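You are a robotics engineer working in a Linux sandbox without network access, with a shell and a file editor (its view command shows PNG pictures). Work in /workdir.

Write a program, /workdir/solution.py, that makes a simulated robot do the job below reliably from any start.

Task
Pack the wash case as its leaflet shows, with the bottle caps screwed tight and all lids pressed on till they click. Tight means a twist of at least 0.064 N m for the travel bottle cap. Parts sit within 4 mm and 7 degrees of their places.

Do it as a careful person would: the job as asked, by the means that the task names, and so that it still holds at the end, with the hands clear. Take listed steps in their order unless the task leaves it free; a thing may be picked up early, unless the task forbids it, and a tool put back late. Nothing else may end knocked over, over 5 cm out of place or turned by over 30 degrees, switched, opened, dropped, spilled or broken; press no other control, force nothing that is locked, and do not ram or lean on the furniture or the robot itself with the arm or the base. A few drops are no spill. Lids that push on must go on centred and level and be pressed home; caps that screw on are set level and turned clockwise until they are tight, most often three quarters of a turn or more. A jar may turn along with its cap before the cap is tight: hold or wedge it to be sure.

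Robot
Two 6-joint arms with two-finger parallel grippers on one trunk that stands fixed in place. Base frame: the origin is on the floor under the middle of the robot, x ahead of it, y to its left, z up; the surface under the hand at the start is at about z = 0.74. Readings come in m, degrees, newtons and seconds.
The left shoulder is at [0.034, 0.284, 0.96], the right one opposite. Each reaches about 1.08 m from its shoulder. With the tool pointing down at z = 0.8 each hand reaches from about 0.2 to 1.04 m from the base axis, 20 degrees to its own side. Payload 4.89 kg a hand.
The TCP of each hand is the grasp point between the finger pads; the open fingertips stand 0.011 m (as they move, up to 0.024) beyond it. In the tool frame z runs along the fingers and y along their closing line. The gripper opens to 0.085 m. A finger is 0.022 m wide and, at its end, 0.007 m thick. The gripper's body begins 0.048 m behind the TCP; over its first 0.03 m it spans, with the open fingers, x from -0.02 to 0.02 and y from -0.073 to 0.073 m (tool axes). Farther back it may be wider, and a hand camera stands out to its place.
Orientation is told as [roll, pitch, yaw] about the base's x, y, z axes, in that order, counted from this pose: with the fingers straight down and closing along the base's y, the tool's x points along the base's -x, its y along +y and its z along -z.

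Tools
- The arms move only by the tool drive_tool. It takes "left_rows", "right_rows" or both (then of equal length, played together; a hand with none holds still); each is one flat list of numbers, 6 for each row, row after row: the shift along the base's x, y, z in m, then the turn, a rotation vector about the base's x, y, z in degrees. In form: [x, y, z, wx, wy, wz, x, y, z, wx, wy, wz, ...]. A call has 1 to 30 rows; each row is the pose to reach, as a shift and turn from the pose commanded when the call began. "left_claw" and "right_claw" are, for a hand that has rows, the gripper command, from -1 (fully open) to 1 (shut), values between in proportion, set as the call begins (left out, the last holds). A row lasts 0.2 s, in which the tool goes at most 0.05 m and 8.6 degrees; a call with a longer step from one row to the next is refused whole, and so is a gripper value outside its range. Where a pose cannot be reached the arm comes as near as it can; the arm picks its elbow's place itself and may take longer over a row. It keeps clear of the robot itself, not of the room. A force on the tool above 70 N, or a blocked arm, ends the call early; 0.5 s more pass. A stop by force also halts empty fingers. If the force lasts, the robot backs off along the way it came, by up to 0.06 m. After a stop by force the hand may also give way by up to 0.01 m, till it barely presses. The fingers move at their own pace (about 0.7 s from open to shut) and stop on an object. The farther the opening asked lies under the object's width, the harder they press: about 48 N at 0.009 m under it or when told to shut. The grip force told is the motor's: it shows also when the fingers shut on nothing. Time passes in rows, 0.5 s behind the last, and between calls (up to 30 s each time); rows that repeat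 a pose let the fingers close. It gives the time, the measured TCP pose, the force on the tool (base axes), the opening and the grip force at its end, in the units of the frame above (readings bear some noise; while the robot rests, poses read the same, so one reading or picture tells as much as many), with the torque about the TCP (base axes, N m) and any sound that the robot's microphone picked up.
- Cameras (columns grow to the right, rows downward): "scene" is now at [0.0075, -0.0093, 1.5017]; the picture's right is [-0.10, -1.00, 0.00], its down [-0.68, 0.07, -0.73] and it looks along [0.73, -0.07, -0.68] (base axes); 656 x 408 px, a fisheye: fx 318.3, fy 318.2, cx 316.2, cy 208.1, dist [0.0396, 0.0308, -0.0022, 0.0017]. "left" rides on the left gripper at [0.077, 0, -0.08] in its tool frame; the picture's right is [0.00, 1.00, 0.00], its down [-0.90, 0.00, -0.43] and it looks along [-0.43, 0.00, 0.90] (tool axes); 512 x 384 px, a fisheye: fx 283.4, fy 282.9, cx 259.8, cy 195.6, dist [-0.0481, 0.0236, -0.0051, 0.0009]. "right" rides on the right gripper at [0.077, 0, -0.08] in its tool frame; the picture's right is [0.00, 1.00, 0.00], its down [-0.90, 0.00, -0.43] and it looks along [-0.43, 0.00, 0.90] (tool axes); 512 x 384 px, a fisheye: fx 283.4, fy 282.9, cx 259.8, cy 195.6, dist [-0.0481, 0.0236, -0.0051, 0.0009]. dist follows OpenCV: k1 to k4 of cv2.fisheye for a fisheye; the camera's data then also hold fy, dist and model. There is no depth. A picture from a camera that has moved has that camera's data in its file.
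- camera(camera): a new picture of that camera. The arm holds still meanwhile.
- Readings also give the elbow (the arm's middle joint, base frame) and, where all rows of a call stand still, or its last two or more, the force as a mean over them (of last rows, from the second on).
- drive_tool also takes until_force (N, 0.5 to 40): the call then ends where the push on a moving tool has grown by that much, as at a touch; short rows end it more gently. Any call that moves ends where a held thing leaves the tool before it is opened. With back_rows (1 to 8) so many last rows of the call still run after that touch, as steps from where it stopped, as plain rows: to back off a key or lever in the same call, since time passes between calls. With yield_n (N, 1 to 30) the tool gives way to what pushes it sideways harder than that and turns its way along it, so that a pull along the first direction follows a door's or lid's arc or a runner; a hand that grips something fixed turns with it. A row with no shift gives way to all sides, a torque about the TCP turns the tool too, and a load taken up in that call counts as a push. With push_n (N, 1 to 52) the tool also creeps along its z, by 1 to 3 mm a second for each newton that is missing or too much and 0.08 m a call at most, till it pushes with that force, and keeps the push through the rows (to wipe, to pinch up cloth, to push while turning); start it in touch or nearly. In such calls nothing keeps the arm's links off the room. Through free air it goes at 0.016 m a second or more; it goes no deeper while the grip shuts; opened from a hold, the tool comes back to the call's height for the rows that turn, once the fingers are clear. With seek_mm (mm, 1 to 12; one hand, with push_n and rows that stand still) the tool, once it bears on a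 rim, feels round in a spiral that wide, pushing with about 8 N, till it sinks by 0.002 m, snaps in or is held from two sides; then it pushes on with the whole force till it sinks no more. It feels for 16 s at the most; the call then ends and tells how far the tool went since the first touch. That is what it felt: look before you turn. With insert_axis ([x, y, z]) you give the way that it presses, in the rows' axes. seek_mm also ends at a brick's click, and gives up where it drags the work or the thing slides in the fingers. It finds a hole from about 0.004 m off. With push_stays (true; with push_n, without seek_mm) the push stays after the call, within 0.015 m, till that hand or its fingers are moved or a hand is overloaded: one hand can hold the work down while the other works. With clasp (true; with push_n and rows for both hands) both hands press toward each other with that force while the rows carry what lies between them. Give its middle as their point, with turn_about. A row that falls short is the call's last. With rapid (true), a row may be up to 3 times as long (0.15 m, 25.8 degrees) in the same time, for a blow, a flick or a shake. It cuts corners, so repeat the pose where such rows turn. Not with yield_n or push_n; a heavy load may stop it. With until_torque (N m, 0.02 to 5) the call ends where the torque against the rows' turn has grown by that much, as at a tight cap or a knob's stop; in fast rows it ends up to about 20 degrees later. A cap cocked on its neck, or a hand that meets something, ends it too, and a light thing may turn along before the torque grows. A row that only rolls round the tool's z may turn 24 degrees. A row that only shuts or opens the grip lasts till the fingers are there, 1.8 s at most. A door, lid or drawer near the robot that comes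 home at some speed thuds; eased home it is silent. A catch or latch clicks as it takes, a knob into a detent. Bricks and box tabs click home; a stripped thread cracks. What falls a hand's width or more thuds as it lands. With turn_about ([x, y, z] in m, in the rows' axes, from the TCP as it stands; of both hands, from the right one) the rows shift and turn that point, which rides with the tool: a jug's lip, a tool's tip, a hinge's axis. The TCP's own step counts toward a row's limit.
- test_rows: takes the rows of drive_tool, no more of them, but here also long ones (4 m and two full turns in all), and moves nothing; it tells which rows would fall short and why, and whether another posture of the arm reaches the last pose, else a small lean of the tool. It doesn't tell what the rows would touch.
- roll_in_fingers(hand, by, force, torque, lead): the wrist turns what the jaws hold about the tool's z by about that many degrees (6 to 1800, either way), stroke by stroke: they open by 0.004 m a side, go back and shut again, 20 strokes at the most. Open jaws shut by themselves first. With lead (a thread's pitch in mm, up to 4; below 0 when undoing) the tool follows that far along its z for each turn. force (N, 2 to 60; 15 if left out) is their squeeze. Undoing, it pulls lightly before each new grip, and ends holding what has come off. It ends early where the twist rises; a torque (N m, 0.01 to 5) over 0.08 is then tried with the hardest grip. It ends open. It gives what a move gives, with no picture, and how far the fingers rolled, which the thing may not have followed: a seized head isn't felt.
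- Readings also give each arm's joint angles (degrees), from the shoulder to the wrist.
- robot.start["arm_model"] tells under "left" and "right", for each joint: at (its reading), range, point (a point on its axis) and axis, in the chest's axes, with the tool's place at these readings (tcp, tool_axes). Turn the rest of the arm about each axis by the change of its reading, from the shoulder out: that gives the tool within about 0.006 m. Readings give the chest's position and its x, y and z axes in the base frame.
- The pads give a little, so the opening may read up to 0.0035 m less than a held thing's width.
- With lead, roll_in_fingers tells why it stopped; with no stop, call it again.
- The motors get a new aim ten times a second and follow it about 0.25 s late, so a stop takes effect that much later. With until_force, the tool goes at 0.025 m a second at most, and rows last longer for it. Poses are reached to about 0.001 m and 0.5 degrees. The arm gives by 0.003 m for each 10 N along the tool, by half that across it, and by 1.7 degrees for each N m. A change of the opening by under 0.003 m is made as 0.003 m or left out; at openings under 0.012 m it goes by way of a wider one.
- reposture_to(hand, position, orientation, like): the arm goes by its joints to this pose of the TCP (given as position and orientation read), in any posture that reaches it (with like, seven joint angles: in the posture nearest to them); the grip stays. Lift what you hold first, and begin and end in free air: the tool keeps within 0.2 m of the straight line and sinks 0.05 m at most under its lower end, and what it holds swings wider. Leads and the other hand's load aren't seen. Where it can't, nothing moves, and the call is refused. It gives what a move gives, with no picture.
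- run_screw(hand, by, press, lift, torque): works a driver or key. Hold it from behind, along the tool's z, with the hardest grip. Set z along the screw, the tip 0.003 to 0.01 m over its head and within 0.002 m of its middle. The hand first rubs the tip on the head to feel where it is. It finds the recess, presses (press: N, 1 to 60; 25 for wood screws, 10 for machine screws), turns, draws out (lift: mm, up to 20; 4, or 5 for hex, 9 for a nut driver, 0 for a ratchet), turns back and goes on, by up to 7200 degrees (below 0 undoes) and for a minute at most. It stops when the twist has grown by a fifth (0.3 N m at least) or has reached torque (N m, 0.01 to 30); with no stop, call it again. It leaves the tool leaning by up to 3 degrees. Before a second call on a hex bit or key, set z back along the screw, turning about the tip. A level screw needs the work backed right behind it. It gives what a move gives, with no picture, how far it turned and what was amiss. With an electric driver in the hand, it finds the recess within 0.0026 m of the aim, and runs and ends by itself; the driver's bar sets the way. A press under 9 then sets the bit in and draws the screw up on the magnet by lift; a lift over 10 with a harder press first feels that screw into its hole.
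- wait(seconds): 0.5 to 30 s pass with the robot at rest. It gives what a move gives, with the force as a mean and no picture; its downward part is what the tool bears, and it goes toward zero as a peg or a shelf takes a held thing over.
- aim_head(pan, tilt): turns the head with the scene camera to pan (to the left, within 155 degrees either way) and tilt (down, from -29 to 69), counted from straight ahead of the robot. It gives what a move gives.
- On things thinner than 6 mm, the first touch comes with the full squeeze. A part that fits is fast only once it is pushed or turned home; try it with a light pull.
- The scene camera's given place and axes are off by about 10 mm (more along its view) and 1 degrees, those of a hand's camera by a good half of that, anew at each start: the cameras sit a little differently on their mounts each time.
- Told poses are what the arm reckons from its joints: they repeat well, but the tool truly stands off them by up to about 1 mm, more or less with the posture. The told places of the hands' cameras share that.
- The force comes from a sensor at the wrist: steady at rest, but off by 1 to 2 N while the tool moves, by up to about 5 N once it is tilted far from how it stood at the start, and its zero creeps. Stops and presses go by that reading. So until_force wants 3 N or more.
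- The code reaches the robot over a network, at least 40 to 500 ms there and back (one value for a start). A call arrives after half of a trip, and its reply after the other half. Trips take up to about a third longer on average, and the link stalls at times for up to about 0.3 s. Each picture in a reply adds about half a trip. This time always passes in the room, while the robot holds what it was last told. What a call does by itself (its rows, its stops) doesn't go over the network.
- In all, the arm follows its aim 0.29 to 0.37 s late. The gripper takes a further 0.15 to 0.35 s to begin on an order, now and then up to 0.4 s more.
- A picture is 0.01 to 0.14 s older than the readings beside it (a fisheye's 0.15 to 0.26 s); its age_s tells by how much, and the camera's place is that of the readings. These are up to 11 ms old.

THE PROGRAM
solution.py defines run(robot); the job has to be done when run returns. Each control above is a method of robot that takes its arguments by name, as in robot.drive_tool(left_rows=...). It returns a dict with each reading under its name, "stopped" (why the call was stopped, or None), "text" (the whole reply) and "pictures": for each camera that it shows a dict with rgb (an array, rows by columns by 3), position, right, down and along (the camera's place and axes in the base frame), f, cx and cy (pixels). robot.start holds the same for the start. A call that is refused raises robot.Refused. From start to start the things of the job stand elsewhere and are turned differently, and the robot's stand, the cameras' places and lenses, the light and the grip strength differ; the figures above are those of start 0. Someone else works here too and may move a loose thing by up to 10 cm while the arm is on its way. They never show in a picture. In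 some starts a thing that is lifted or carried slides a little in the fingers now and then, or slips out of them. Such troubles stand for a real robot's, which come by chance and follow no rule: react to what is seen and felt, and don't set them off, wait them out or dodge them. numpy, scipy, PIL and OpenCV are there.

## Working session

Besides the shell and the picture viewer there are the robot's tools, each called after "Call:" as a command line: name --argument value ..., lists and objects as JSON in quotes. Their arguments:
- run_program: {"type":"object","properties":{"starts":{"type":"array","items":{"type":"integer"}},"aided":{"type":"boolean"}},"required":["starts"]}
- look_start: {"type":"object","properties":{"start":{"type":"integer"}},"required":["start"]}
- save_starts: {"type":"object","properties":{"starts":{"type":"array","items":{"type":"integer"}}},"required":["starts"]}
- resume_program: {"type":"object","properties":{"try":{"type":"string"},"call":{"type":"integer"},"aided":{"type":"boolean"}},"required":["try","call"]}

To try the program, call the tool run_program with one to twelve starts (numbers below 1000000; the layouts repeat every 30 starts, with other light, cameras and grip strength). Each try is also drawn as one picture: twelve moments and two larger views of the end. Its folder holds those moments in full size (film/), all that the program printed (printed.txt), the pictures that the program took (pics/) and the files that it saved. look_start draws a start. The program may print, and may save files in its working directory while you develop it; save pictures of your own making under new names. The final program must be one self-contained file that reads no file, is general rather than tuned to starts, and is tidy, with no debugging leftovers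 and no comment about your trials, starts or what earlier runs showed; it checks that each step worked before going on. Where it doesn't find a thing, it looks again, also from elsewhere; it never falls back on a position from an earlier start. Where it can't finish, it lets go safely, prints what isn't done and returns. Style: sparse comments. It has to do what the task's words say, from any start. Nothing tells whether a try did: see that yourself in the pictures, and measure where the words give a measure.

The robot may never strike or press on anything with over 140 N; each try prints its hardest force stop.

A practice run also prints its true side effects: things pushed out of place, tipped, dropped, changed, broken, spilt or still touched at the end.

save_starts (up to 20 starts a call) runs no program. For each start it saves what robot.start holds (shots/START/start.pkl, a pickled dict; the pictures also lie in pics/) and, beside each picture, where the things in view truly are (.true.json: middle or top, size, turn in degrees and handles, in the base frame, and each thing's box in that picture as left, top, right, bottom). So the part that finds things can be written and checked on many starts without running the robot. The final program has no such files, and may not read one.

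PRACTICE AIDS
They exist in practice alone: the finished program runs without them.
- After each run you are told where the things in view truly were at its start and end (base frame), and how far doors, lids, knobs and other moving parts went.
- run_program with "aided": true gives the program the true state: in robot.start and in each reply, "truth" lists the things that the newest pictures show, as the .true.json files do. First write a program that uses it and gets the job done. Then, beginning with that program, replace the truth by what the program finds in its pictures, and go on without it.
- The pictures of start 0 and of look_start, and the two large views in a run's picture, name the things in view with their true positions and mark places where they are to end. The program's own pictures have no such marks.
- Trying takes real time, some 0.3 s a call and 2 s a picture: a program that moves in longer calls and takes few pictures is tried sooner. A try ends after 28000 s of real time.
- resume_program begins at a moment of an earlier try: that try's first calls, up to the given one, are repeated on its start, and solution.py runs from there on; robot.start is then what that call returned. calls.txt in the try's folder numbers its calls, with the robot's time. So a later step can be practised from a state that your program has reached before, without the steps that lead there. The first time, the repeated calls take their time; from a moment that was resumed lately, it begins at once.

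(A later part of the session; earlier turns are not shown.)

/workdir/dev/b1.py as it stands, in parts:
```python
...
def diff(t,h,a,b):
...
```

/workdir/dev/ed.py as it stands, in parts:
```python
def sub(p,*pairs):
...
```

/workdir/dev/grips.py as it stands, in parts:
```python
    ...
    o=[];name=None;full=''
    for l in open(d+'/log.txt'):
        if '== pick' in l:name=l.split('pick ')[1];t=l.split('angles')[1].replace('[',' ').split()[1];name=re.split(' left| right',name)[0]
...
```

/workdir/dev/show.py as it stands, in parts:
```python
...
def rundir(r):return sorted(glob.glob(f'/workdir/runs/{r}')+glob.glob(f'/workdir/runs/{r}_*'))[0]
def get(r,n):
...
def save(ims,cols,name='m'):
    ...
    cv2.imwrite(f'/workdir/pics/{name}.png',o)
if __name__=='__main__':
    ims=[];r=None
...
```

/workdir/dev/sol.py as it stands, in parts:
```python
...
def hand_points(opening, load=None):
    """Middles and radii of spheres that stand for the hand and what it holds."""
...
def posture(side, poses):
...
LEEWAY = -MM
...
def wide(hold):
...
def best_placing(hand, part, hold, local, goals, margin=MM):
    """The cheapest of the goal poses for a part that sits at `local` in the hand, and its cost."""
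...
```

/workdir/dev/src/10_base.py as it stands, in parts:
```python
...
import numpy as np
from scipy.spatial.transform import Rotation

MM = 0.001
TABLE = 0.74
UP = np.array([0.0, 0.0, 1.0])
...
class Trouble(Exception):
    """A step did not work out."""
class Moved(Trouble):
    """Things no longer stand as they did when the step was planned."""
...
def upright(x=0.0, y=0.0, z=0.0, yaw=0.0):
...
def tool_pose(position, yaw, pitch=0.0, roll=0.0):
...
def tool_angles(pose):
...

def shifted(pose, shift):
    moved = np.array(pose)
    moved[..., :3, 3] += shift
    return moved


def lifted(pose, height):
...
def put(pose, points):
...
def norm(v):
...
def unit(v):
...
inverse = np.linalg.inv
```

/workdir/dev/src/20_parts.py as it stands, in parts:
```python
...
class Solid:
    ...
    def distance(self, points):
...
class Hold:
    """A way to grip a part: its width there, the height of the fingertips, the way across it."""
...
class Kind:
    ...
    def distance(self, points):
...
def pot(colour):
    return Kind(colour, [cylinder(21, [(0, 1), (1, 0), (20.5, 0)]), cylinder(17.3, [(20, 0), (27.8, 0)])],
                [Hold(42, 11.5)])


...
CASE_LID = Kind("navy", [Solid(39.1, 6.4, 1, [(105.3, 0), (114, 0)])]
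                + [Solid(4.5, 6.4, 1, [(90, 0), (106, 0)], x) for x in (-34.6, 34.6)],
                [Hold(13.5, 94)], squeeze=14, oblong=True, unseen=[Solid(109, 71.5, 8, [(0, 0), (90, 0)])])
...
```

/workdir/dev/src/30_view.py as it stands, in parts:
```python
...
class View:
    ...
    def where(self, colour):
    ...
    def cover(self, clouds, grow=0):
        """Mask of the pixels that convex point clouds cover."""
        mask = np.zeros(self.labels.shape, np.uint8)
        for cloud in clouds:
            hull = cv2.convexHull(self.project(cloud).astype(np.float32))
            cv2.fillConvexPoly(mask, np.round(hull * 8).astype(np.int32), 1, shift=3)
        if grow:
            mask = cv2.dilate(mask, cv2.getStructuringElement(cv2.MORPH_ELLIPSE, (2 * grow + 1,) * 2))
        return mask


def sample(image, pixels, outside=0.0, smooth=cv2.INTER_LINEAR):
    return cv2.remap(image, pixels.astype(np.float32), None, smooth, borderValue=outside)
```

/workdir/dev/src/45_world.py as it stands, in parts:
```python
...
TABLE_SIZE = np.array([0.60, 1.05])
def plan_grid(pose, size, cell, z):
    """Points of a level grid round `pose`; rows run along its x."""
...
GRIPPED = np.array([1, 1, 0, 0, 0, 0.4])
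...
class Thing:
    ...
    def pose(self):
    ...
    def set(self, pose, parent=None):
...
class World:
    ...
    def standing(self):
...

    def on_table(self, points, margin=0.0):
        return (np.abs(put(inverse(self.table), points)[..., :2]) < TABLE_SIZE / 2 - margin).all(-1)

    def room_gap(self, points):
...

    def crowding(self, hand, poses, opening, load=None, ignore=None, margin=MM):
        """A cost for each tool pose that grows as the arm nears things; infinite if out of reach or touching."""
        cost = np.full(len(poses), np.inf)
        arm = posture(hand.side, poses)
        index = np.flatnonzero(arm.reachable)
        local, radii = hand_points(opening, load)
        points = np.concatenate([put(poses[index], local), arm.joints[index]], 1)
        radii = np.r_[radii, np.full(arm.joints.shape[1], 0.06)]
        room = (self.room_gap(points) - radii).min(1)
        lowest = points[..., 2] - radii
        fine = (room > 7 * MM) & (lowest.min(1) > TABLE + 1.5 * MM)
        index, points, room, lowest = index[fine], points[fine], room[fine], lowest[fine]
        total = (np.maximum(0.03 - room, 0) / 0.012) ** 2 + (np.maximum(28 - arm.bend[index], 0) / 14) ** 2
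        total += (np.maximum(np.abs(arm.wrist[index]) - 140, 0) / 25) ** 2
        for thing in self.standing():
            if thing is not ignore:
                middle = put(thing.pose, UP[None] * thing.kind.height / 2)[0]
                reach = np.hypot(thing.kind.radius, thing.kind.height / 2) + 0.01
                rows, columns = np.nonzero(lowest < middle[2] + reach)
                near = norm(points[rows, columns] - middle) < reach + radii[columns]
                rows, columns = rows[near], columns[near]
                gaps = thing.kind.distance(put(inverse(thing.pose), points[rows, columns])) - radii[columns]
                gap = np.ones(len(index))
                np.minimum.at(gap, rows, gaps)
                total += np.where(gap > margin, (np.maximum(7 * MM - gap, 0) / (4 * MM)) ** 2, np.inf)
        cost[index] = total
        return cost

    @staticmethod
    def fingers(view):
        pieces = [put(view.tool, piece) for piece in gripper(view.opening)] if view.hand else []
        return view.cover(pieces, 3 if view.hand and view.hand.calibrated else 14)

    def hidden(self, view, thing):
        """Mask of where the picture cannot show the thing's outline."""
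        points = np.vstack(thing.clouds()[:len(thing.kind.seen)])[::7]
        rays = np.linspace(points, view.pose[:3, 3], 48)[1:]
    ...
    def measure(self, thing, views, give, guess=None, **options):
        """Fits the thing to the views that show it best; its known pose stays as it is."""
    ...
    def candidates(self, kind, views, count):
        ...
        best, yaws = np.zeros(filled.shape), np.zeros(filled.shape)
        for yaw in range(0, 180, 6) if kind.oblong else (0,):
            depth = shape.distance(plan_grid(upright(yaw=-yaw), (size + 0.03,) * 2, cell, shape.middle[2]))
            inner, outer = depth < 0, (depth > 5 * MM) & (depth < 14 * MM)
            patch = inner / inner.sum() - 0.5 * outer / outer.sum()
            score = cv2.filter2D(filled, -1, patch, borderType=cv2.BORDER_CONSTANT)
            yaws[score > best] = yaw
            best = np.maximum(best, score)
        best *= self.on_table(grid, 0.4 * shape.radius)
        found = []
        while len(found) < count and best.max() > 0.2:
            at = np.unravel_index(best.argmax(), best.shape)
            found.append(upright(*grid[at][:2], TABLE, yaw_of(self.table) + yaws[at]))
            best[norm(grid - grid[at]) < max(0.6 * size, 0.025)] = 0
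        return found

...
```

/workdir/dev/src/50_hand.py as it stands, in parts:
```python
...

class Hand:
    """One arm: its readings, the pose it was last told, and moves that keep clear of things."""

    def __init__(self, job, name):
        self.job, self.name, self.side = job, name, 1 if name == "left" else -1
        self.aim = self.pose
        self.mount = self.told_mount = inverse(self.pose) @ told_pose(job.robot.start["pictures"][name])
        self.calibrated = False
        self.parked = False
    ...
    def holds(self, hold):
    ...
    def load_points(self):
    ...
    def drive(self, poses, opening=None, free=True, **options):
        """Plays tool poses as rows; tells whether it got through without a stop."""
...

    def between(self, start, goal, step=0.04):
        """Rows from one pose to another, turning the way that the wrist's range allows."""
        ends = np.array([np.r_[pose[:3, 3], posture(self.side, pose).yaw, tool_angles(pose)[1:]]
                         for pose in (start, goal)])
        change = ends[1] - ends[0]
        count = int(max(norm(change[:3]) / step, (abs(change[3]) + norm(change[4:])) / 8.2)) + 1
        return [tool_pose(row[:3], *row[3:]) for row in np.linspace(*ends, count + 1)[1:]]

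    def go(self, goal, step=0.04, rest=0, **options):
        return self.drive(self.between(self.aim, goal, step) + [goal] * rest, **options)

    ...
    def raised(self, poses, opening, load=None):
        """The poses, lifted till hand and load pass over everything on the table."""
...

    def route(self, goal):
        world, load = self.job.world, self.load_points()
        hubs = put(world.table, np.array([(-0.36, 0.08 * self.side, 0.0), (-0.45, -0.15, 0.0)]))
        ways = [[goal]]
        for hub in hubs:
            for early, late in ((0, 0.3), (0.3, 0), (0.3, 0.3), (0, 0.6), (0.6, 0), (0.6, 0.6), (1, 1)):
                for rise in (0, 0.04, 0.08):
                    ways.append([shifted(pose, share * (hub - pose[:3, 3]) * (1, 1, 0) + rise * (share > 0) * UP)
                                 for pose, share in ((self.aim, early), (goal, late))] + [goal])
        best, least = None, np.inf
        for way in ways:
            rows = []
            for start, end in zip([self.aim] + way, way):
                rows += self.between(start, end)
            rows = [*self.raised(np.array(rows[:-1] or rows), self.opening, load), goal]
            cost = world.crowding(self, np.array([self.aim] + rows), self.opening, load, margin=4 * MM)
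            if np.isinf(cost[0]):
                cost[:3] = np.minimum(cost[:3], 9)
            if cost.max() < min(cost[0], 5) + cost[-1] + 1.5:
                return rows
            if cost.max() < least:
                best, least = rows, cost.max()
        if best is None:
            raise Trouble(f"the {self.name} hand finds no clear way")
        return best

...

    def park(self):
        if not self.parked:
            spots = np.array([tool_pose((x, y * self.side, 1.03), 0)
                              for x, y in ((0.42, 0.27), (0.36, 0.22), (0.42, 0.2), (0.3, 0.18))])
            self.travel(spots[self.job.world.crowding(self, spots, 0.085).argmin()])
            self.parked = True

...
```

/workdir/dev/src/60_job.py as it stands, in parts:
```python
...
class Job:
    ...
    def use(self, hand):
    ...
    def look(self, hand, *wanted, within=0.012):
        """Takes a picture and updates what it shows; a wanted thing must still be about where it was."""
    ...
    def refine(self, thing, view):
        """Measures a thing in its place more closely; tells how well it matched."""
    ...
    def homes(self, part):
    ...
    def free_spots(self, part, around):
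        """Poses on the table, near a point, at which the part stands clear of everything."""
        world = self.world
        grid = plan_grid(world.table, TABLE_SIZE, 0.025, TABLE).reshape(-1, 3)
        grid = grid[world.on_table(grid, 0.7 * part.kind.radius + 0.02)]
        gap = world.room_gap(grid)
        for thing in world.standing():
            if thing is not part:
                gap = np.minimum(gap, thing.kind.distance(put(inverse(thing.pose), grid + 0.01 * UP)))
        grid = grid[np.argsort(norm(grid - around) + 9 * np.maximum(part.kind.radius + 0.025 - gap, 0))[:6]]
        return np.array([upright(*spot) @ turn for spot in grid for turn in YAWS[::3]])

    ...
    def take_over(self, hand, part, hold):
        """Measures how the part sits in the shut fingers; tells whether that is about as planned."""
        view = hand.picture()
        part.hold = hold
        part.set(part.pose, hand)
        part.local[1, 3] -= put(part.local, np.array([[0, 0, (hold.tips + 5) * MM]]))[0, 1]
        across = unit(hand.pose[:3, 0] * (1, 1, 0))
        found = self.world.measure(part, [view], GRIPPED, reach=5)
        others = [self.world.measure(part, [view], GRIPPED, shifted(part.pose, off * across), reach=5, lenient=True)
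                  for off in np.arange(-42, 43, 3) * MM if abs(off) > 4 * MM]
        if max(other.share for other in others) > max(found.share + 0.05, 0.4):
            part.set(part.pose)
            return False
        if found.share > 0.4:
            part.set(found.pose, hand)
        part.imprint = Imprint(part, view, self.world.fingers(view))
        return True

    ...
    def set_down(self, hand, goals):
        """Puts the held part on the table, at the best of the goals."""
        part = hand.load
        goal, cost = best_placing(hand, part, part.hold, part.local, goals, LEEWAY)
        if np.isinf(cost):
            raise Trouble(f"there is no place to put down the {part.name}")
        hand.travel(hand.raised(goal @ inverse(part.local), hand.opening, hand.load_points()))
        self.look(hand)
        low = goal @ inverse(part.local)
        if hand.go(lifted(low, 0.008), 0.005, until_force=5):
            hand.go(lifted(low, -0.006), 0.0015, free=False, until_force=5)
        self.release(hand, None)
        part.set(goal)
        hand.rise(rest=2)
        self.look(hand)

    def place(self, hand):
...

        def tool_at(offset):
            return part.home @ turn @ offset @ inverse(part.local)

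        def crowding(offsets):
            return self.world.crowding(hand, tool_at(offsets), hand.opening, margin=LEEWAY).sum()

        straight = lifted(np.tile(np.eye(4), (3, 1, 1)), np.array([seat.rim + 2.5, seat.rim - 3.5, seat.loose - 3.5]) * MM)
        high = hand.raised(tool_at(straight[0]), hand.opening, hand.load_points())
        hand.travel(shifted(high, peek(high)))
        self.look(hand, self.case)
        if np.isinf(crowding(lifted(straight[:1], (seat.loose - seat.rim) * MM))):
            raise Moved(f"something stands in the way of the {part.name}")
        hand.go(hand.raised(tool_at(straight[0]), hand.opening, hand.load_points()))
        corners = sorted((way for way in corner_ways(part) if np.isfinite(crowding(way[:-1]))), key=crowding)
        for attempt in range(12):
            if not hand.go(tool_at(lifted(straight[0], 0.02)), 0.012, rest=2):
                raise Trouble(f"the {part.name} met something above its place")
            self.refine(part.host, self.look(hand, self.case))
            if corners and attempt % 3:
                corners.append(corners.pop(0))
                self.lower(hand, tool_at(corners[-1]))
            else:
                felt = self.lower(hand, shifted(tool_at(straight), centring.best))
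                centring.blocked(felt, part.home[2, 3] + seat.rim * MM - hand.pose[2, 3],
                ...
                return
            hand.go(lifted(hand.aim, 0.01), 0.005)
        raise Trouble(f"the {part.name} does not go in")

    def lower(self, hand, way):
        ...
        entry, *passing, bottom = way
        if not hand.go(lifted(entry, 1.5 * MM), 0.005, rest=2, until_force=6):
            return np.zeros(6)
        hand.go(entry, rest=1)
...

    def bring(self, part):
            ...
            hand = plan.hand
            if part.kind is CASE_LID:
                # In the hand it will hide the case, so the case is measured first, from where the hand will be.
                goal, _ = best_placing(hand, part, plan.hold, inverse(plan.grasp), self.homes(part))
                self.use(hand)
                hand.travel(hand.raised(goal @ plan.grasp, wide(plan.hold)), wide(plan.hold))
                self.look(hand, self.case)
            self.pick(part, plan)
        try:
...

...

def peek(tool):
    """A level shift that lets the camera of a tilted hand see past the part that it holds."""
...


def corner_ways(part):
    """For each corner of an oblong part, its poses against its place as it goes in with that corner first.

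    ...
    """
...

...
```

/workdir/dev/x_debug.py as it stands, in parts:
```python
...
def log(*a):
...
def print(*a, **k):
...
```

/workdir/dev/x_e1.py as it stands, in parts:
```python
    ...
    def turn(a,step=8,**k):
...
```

View /workdir/pics/m.png

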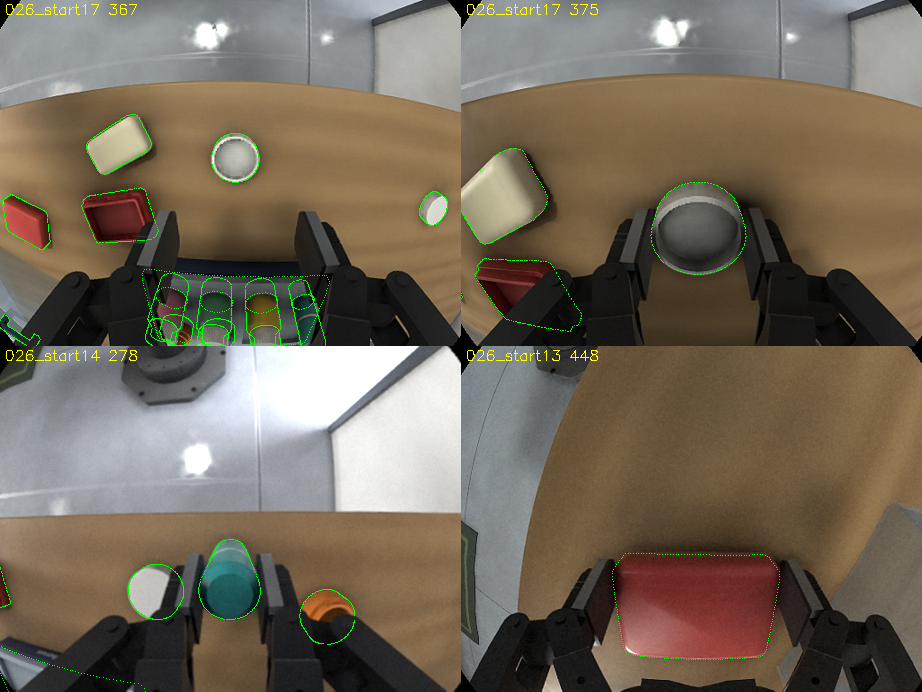

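```bash
cd /workdir/dev; python3 - <<'EOF'
from ed import *
sub('10_base.py',
 ('from scipy.spatial.transform import Rotation','from scipy.ndimage import gaussian_filter1d\nfrom scipy.sparse import csgraph, csr_matrix\nfrom scipy.spatial.transform import Rotation'),
 ('''def shifted(pose, shift):
    moved = np.array(pose)
    moved[..., :3, 3] += shift
    return moved
''','''def shifted(pose, shift):
    change = np.zeros(np.shape(shift)[:-1] + (4, 4))
    change[..., :3, 3] = shift
    return pose + change
'''))
sub('20_parts.py',('[Hold(42, 11.5)])','[Hold(42, 11.5)], squeeze=3.5)'))
sub('30_view.py',
 ('''        if grow:
            mask = cv2.dilate(mask, cv2.getStructuringElement(cv2.MORPH_ELLIPSE, (2 * grow + 1,) * 2))
        return mask
''','''        return widened(mask, grow)
'''),
 ('def sample(image','''def widened(image, cells):
    return cv2.dilate(image, cv2.getStructuringElement(cv2.MORPH_ELLIPSE, (2 * cells + 1,) * 2))


def sample(image'''))
sub('45_world.py',
 ('''    def on_table(self''','''    def relief(self, margin):
        """A function that gives, for points, the height of whatever stands within a margin of them."""
        cell, corner = 3 * MM, np.array([0.0, -0.9])
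        heights = np.full((600, 600), TABLE, np.float32)
        clouds = [cloud for thing in self.standing() for cloud in thing.clouds()]
        for cloud in sorted(clouds, key=lambda cloud: cloud[:, 2].max()):
            hull = cv2.convexHull(np.round((cloud[:, :2] - corner) / cell).astype(np.int32))
            cv2.fillConvexPoly(heights, hull, cloud[:, 2].max())
        heights = widened(heights, round(margin / cell))
        return lambda points: sample(heights, (points[..., :2] - corner) / cell, TABLE, cv2.INTER_NEAREST)

    def on_table(self'''),
 ('''    def on_table(self, points, margin=0.0):
        return (np.abs(put(inverse(self.table), points)[..., :2]) < TABLE_SIZE / 2 - margin).all(-1)
''','''    def edge_gap(self, points):
        return (TABLE_SIZE / 2 - np.abs(put(inverse(self.table), points)[..., :2])).min(-1)
'''),
 ('self.on_table(grid, 0.4 * shape.radius)','self.edge_gap(grid) > 0.4 * shape.radius'))
between('45_world.py','    def crowding(','    @staticmethod','''    def room_cost(self, hand, poses, local, radii, margin):
        """A cost for each tool pose that grows as the arm nears the room or its limits, and is infinite at them."""
        arm = posture(hand.side, poses)
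        gap = np.minimum((self.room_gap(put(poses, local)) - radii).min(-1), self.room_gap(arm.joints).min(-1) - 0.06)
        cost = (np.maximum(0.03 - gap, 0) / 0.012) ** 2 + (np.maximum(28 - arm.bend, 0) / 14) ** 2
        cost += (np.maximum(np.abs(arm.wrist) - 140, 0) / 25) ** 2
        return np.where(arm.reachable & (gap > margin), cost, np.inf)

    def crowding(self, hand, poses, opening, load=None, ignore=None, margin=MM):
        """The room's cost with one for nearing the things; infinite where the hand would touch them or the table."""
        local, radii = hand_points(opening, load)
        cost = np.full(len(poses), np.inf)
        clear = (put(poses, local)[..., 2] - radii).min(1) > TABLE + 1.5 * MM
        index = np.flatnonzero(clear & posture(hand.side, poses).reachable)
        points = put(poses[index], local)
        total = self.room_cost(hand, poses[index], local, radii, margin + 7 * MM)
        for thing in self.standing():
            if thing is not ignore:
                middle = put(thing.pose, UP[None] * thing.kind.height / 2)[0]
                reach = np.hypot(thing.kind.radius, thing.kind.height / 2) + 0.01
                rows, columns = np.nonzero(points[..., 2] - radii < middle[2] + reach)
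                near = norm(points[rows, columns] - middle) < reach + radii[columns]
                rows, columns = rows[near], columns[near]
                gaps = thing.kind.distance(put(inverse(thing.pose), points[rows, columns])) - radii[columns]
                gap = np.ones(len(index))
                np.minimum.at(gap, rows, gaps)
                total += np.where(gap > margin, (np.maximum(7 * MM - gap, 0) / (4 * MM)) ** 2, np.inf)
        cost[index] = total
        return cost

''')
between('50_hand.py','    def between(self','    def go(self','''    def coordinates(self, pose):
        """Position, yaw, pitch and roll, with the yaw counted the way that the wrist's range allows."""
        return np.r_[pose[:3, 3], posture(self.side, pose).yaw, tool_angles(pose)[1:]]

    def between(self, start, goal, step=0.04):
        return rows_along(np.array([self.coordinates(start), self.coordinates(goal)]), step)

''')
between('50_hand.py','    def route(self','    def park(self','''    def passing(self, poses, relief):
        """The poses at the height for travel: high if empty, and low with a load, so that it cannot fall far."""
        if not self.load:
            return self.raised(poses, self.opening)
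        points, radii = hand_points(self.opening, self.load_points())
        points, radii = put(poses, points), radii[:, None]
        balls = radii[:, 0] > 0
        shells = points[:, balls, None] + radii[balls, None] * LOWER_HALF
        points = np.concatenate([points[:, ~balls], shells.reshape(len(poses), -1, 3)], 1)
        return lifted(poses, (relief(points) - points[..., 2]).max(1) + 0.012)

    def route(self, goal):
        """The cheapest way over to the goal, in coordinates, through a lattice of places and stages of the turn."""
        world = self.job.world
        start, end = self.coordinates(self.aim), self.coordinates(goal)
        length, ahead = norm(end[:2] - start[:2]), unit((end[:3] - start[:3] + 1e-9) * (1, 1, 0))
        beyond = np.array([20, 40, 60, 80, 100, 125, 150, 180, 220, 260]) * MM
        along = np.r_[-beyond[::-1], np.linspace(0, length, int(length / 0.02) + 2), length + beyond]
        across = np.r_[-beyond[::-1], 0, beyond]
        places = (along[:, None, None] * ahead + across[:, None] * np.cross(UP, ahead)).reshape(-1, 3)
        local, radii = hand_points(self.opening, self.load_points())
        few = (radii > 0) | (np.arange(len(radii)) % 9 == 0)
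        relief, nodes, rates = world.relief(0.015), [], []
        for stage in np.linspace(start, end, int(norm(end[3:] - start[3:]) / 15) + 2):
            poses = self.passing(shifted(tool_pose((*start[:2], stage[2]), *stage[3:]), places), relief)
            rate = 1 + world.room_cost(self, poses, local[few], radii[few], 4 * MM)
            if self.load:
                fall = put(poses, self.load_points())[..., 2].min(1) - TABLE
                rate += fall / 0.012 + (np.maximum(0.08 - world.edge_gap(poses[:, :3, 3]), 0) / 0.03) ** 2
            nodes.append(np.c_[poses[:, :3, 3], np.tile(stage[3:], (len(poses), 1))])
            rates.append(rate.reshape(len(along), len(across)))
        ends = (0, len(beyond), len(beyond)), (len(rates) - 1, len(along) - len(beyond) - 1, len(beyond))
        way = cheapest_way(np.vstack(nodes), np.array(rates), *ends)
        if way is None:
            raise Trouble(f"the {self.name} hand finds no clear way")
        way = np.array([self.coordinates(pose) for pose in
                        self.passing(np.array([self.aim, *rows_along(way, 0.005)]), world.relief(0.009))])
        run = np.r_[0, np.cumsum(norm(np.diff(way * WORTH * (1, 1, 0, 1, 1, 1), axis=0)))]
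        way[:, 2] = (way[:, 2] - 1.5 * np.maximum(np.abs(run[:, None] - run) - 0.005, 0)).max(1)
        return way

    def travel(self, goal, opening=None):
        self.parked = False
        if not self.load:
            self.rise()
        way = self.route(goal)
        up = rows_along(np.array([self.coordinates(self.aim), way[0]]), 0.015)
        over = rows_along(way, 0.016 if self.load else 0.04)
        down = self.between(over[-1], goal, 0.015)
        if not self.drive(up + up[-1:] + over + over[-1:] + down + [goal], opening):
            raise Trouble(f"the {self.name} hand was stopped on its way")

    def rise(self, rest=0):
        high = self.raised(self.pose, self.opening)
        goal = lifted(self.aim, high[2, 3] - self.aim[2, 3])
        if high[2, 3] - self.pose[2, 3] > 4 * MM and not self.go(goal, 0.02, rest):
            raise Trouble(f"the {self.name} hand was stopped on its way up")

''')
sub('50_hand.py',('class Hand:','''# Metres of way that a metre of each position and a degree of each angle count for.
WORTH = np.array([1, 1, 1, 0.0015, 0.0015, 0.0015])
LOWER_HALF = unit(np.array([(x - 1, y - 1, -z) for x, y, z in np.ndindex(3, 3, 2)]))


def rows_along(way, step):
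    """Tool poses along a way given in coordinates, at most a step or the turn of a row apart."""
    change = np.diff(way, axis=0)
    rows = np.maximum(norm(change[:, :3]) / step, (np.abs(change[:, 3]) + norm(change[:, 4:])) / 8.2)
    run = np.r_[0, np.cumsum(rows + 1e-9)]
    marks = np.linspace(0, run[-1], int(run[-1]) + 2)[1:]
    return [tool_pose(row[:3], *row[3:]) for row in np.stack([np.interp(marks, run, axis) for axis in way.T], -1)]


def cheapest_way(nodes, rates, start, end):
    """A smoothed chain of neighbouring nodes of a lattice that has a cost per metre at each; None if there is none."""
    number = np.arange(rates.size).reshape(rates.shape)
    start, end, rates = number[start], number[end], rates.flatten()
    rates[[start, end]] = 1
    padded = np.pad(number, 1, constant_values=-1)
    windows = np.lib.stride_tricks.sliding_window_view(padded, (3, 3, 3))[..., 1:, :, :].reshape(rates.size, -1)
    here, there = np.nonzero(windows >= 0)[0], windows[windows >= 0]
    costs = (rates[here] + rates[there]) * (norm((nodes[there] - nodes[here]) * WORTH) + 1e-6)
    graph = csr_matrix((costs, (here, there)), shape=(rates.size,) * 2)
    total, before = csgraph.dijkstra(graph, indices=start, return_predecessors=True)
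    if np.isinf(total[end]):
        return None
    chain = [end]
    while chain[0] != start:
        chain.insert(0, before[chain[0]])
    return gaussian_filter1d(nodes[[start] * 3 + chain + [end] * 3], 0.8, axis=0, mode="nearest")


class Hand:'''))
sub('60_job.py',
 ('world.on_table(grid, 0.7 * part.kind.radius + 0.02)','world.edge_gap(grid) > 0.7 * part.kind.radius + 0.02'),
 ('''        hand.travel(hand.raised(goal @ inverse(part.local), hand.opening, hand.load_points()))
        self.look(hand)
        low = goal @ inverse(part.local)
        if hand.go(lifted(low, 0.008), 0.005, until_force=5):
            hand.go(lifted(low, -0.006), 0.0015, free=False, until_force=5)
''','''        hand.travel(lifted(goal @ inverse(part.local), 0.012))
        self.look(hand)
        hand.go(lifted(goal @ inverse(part.local), -0.006), 0.0015, free=False, until_force=5)
'''),
 ('''        high = hand.raised(tool_at(straight[0]), hand.opening, hand.load_points())
        hand.travel(shifted(high, peek(high)))
        self.look(hand, self.case)
        if np.isinf(crowding(lifted(straight[:1], (seat.loose - seat.rim) * MM))):
            raise Moved(f"something stands in the way of the {part.name}")
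        hand.go(hand.raised(tool_at(straight[0]), hand.opening, hand.load_points()))
''','''        hand.travel(tool_at(lifted(straight[0], 0.01)))
'''),
 ('''            if not hand.go(tool_at(lifted(straight[0], 0.02)), 0.012, rest=2):
                raise Trouble(f"the {part.name} met something above its place")
''',''),
 ('''            hand.go(lifted(hand.aim, 0.01), 0.005)
        raise''','''            hand.go(lifted(hand.aim, 0.016), 0.005, rest=1)
        raise'''),
 ('''        if not hand.go(lifted(entry, 1.5 * MM), 0.005, rest=2, until_force=6):
''','''        hand.go(lifted(entry, max(hand.aim[2, 3] - entry[2, 3], 6 * MM)))
        if not hand.go(lifted(entry, 1.5 * MM), 0.005, rest=2, until_force=6):
'''),
 ('''            if part.kind is CASE_LID:
                # In the hand it will hide the case, so the case is measured first, from where the hand will be.
                goal, _ = best_placing(hand, part, plan.hold, inverse(plan.grasp), self.homes(part))
                self.use(hand)
                hand.travel(hand.raised(goal @ plan.grasp, wide(plan.hold)), wide(plan.hold))
                self.look(hand, self.case)
''','''            # In the hand the part will hide its place, so that is measured first, from where the hand will be.
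            goal, _ = best_placing(hand, part, plan.hold, inverse(plan.grasp), self.homes(part))
            self.use(hand)
            hand.travel(hand.raised(goal @ plan.grasp, wide(plan.hold)), wide(plan.hold))
            self.refine(part.host, self.look(hand, self.case, part))
'''),
 ('''        others = [self.world.measure(part, [view], GRIPPED, shifted(part.pose, off * across), reach=5, lenient=True)
                  for off in np.arange(-42, 43, 3) * MM if abs(off) > 4 * MM]
        if max(other.share for other in others) > max(found.share + 0.05, 0.4):
''','''        fits = [self.world.measure(part, [view], GRIPPED, shifted(part.pose, off * across), reach=5, lenient=True)
                for off in np.arange(-42, 43, 3) * MM]
        near, far = (max([0.0] + [other.share for other in fits
                                  if (norm(other.pose[:3, 3] - part.pose[:3, 3]) > 7 * MM) == beside])
                     for beside in (False, True))
        if far > max(near + 0.1, 0.4):
'''))
between('60_job.py','def peek(tool)','def corner_ways','')
EOF
./build.sh x_debug.py
cat > r1.py <<'EOF'
# routes offline, from post-grip pictures
from show import *
import sys
def case(r,n):
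    job,h,v=get(r,n)
    name=[l for l in open(rundir(r)+'/log.txt') if '== pick' in l and int(l[1:5])<n][-1].split('pick ')[1].split(' '+h.name)[0]
    part=thing(job,name);w=part.kind.holds[0];part.hold=w;part.set(part.pose,h)
    goal,c=best_placing(h,part,w,part.local,job.homes(part),LEEWAY)
    goal=lifted(goal,(part.seat.rim-part.seat.loose+11)*MM)@inverse(part.local)
    t=time.time()
    try:way=h.route(goal)
    except Trouble as e:print(r,n,e);return None
    t=time.time()-t
    rows=np.array(rows_along(way,.016));foot=put(rows,h.load_points())[...,2].min(1)-TABLE
    cr=job.world.crowding(h,rows,h.opening,h.load_points(),margin=4*MM)
    print(r,n,name,f'{t:.1f}s rows {len(rows)} foot mean {foot.mean()*1e3:.0f} max {foot.max()*1e3:.0f} crowd {cr.max():.1f}',np.round(foot[::2]*1e3).astype(int))
    g=plan_grid(upright(.8,0,0),(.7,1.15),.0025,TABLE)[::-1,::-1];im=np.uint8(np.clip((job.world.relief(0)(g)-TABLE)*2000+30*(job.world.edge_gap(g)>0)+40*(job.world.room_gap(g+.03*UP)<0),0,255));im=cv2.cvtColor(im,cv2.COLOR_GRAY2BGR)
    for p,f in zip(rows@part.local,foot):
        c=(int((.575-p[1,3])/.0025),int((1.15-p[0,3])/.0025));cv2.circle(im,c,2,(0,int(max(0,255-f*2200)),int(min(255,f*3000))),-1)
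    return im
if __name__=='__main__':
    ims=[]
    for r in sys.argv[1:]:
        ns=[int(l[1:5]) for l in open(rundir(r)+'/log.txt') if 'give1.0' in l]
        ims+=[case(r,n) for n in sorted(set(ns))[:16]]
    save([i for i in ims if i is not None][:12],3)
EOF
python3 r1.py 026_start14
```

```text
026_start14 36 shampoo bottle 0.3s rows 17 foot mean 24 max 46 crowd 0.0 [12 12 12 12 12 19 46 46 46]
026_start14 59 shower gel bottle 0.2s rows 16 foot mean 39 max 47 crowd 0.0 [12 16 44 46 47 46 46 46]
026_start14 83 conditioner bottle 0.8s rows 41 foot mean 23 max 46 crowd 0.0 [12 12 12 12 12 12 12 12 12 12 12 28 28 12 12 38 46 46 46 46 46]
026_start14 108 shampoo bottle's cap 0.6s rows 34 foot mean 29 max 103 crowd 0.0 [ 12  12  12  12  12  12  12  12  12  12  12  12  13  41  69  97 103]
026_start14 153 shower gel bottle's cap 0.3s rows 29 foot mean 41 max 104 crowd 0.1 [ 12  12  12  12  12  12  12  14  39  46  52  78  97 104 103]
026_start14 215 conditioner bottle's cap 0.6s rows 45 foot mean 31 max 103 crowd 0.2 [ 12  12  12  12  12  12  12  12  12  12  12  12  12  12  31  46  46  46  46  59  85 103 103]
026_start14 278 toothbrush tube 0.4s rows 27 foot mean 25 max 46 crowd 0.0 [12 12 12 12 12 12 12 12 25 46 46 46 46 46]
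026_start14 292 toothbrush tube 0.3s rows 27 foot mean 25 max 46 crowd 0.0 [12 12 12 12 12 12 12 12 26 46 46 46 46 46]
026_start14 306 toothbrush tube 0.3s rows 27 foot mean 25 max 46 crowd 0.0 [12 12 12 12 12 12 12 12 26 46 46 46 46 46]
026_start14 329 day cream pot 0.1s rows 15 foot mean 27 max 46 crowd 0.0 [12 12 12 12 30 46 46 46]
026_start14 352 night cream pot 0.2s rows 38 foot mean 20 max 46 crowd 0.0 [12 12 12 12 12 12 12 12 12 12 12 12 28 28 24 18 43 46 46]
026_start14 376 day cream pot's lid 0.3s rows 30 foot mean 23 max 66 crowd 0.0 [12 12 12 12 12 12 12 12 12 12 12 19 46 65 66]
026_start14 408 night cream pot's lid 0.2s rows 32 foot mean 32 max 75 crowd 1.4 [12 12 12 12 12 12 12 12 12 12 27 53 75 75 75 75]
```

View /workdir/pics/m.png

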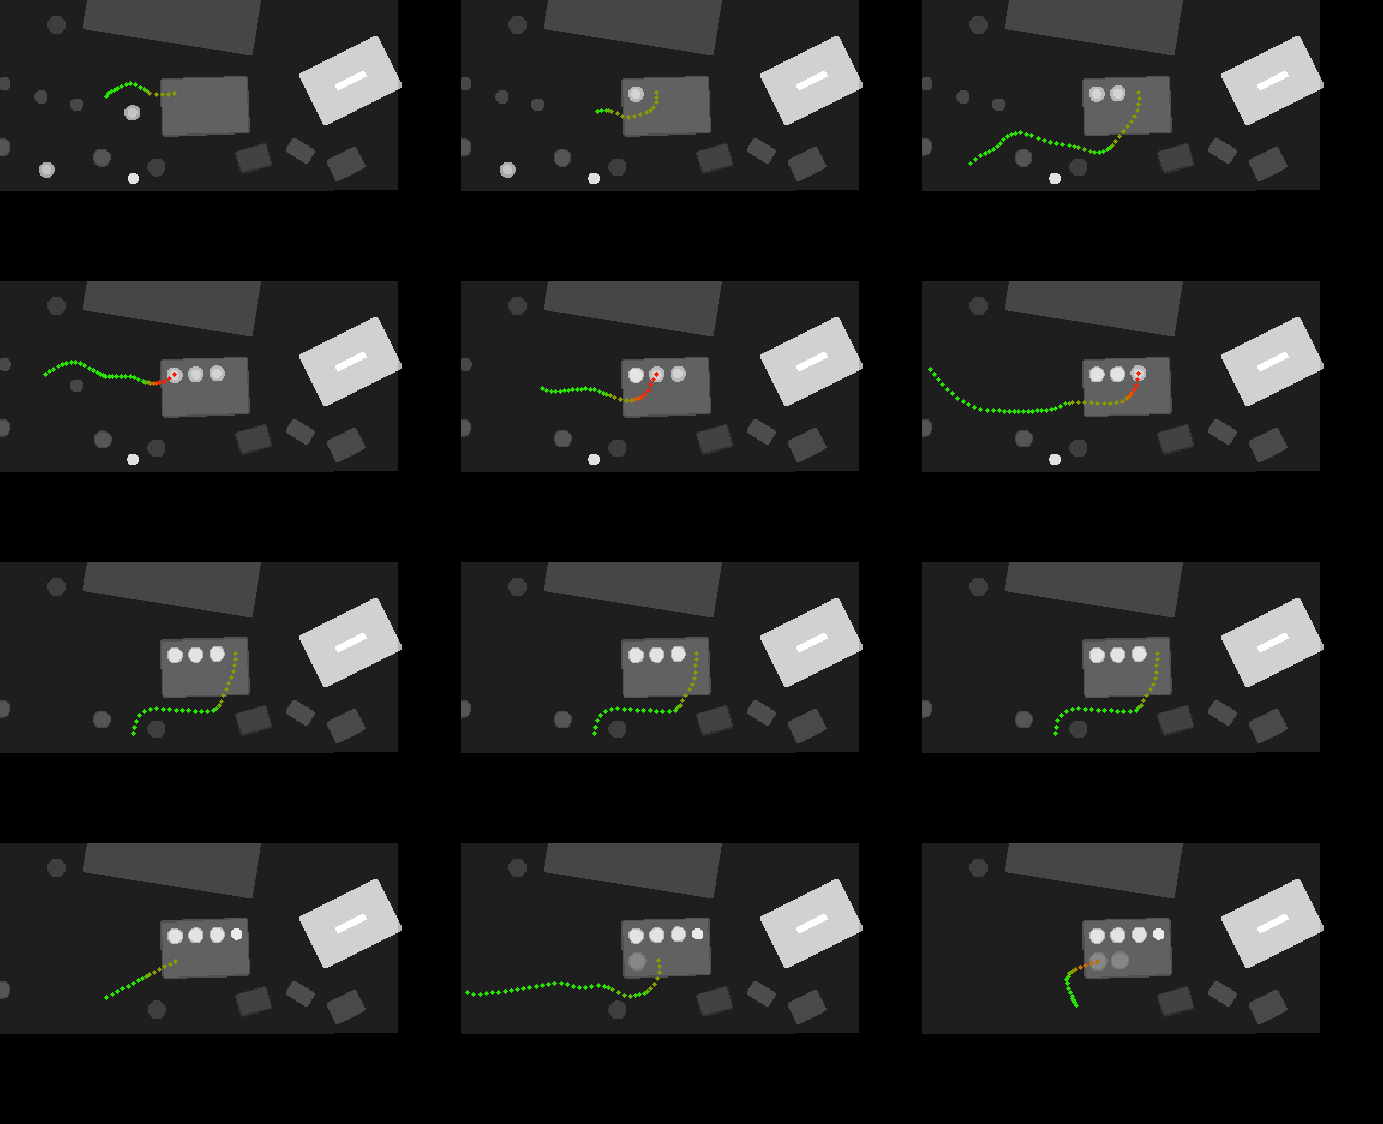

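```bash
cd /workdir/dev; wc -l src/*; cat cfg.json; ls /workdir/runs | tail -20
```

```text
   94 src/10_base.py
  114 src/20_parts.py
  118 src/30_view.py
  175 src/35_fit.py
   84 src/40_arm.py
  285 src/45_world.py
  204 src/50_hand.py
  103 src/55_plan.py
  440 src/60_job.py
 1617 total
{}
020_start3
020_start4
020_start6
020_start7
020_start8
020_start9
022_start3
023_start3
024_start3
025_start3
026_start10
026_start11
026_start12
026_start13
026_start14
026_start15
026_start16
026_start17
026_start18
026_start5
```

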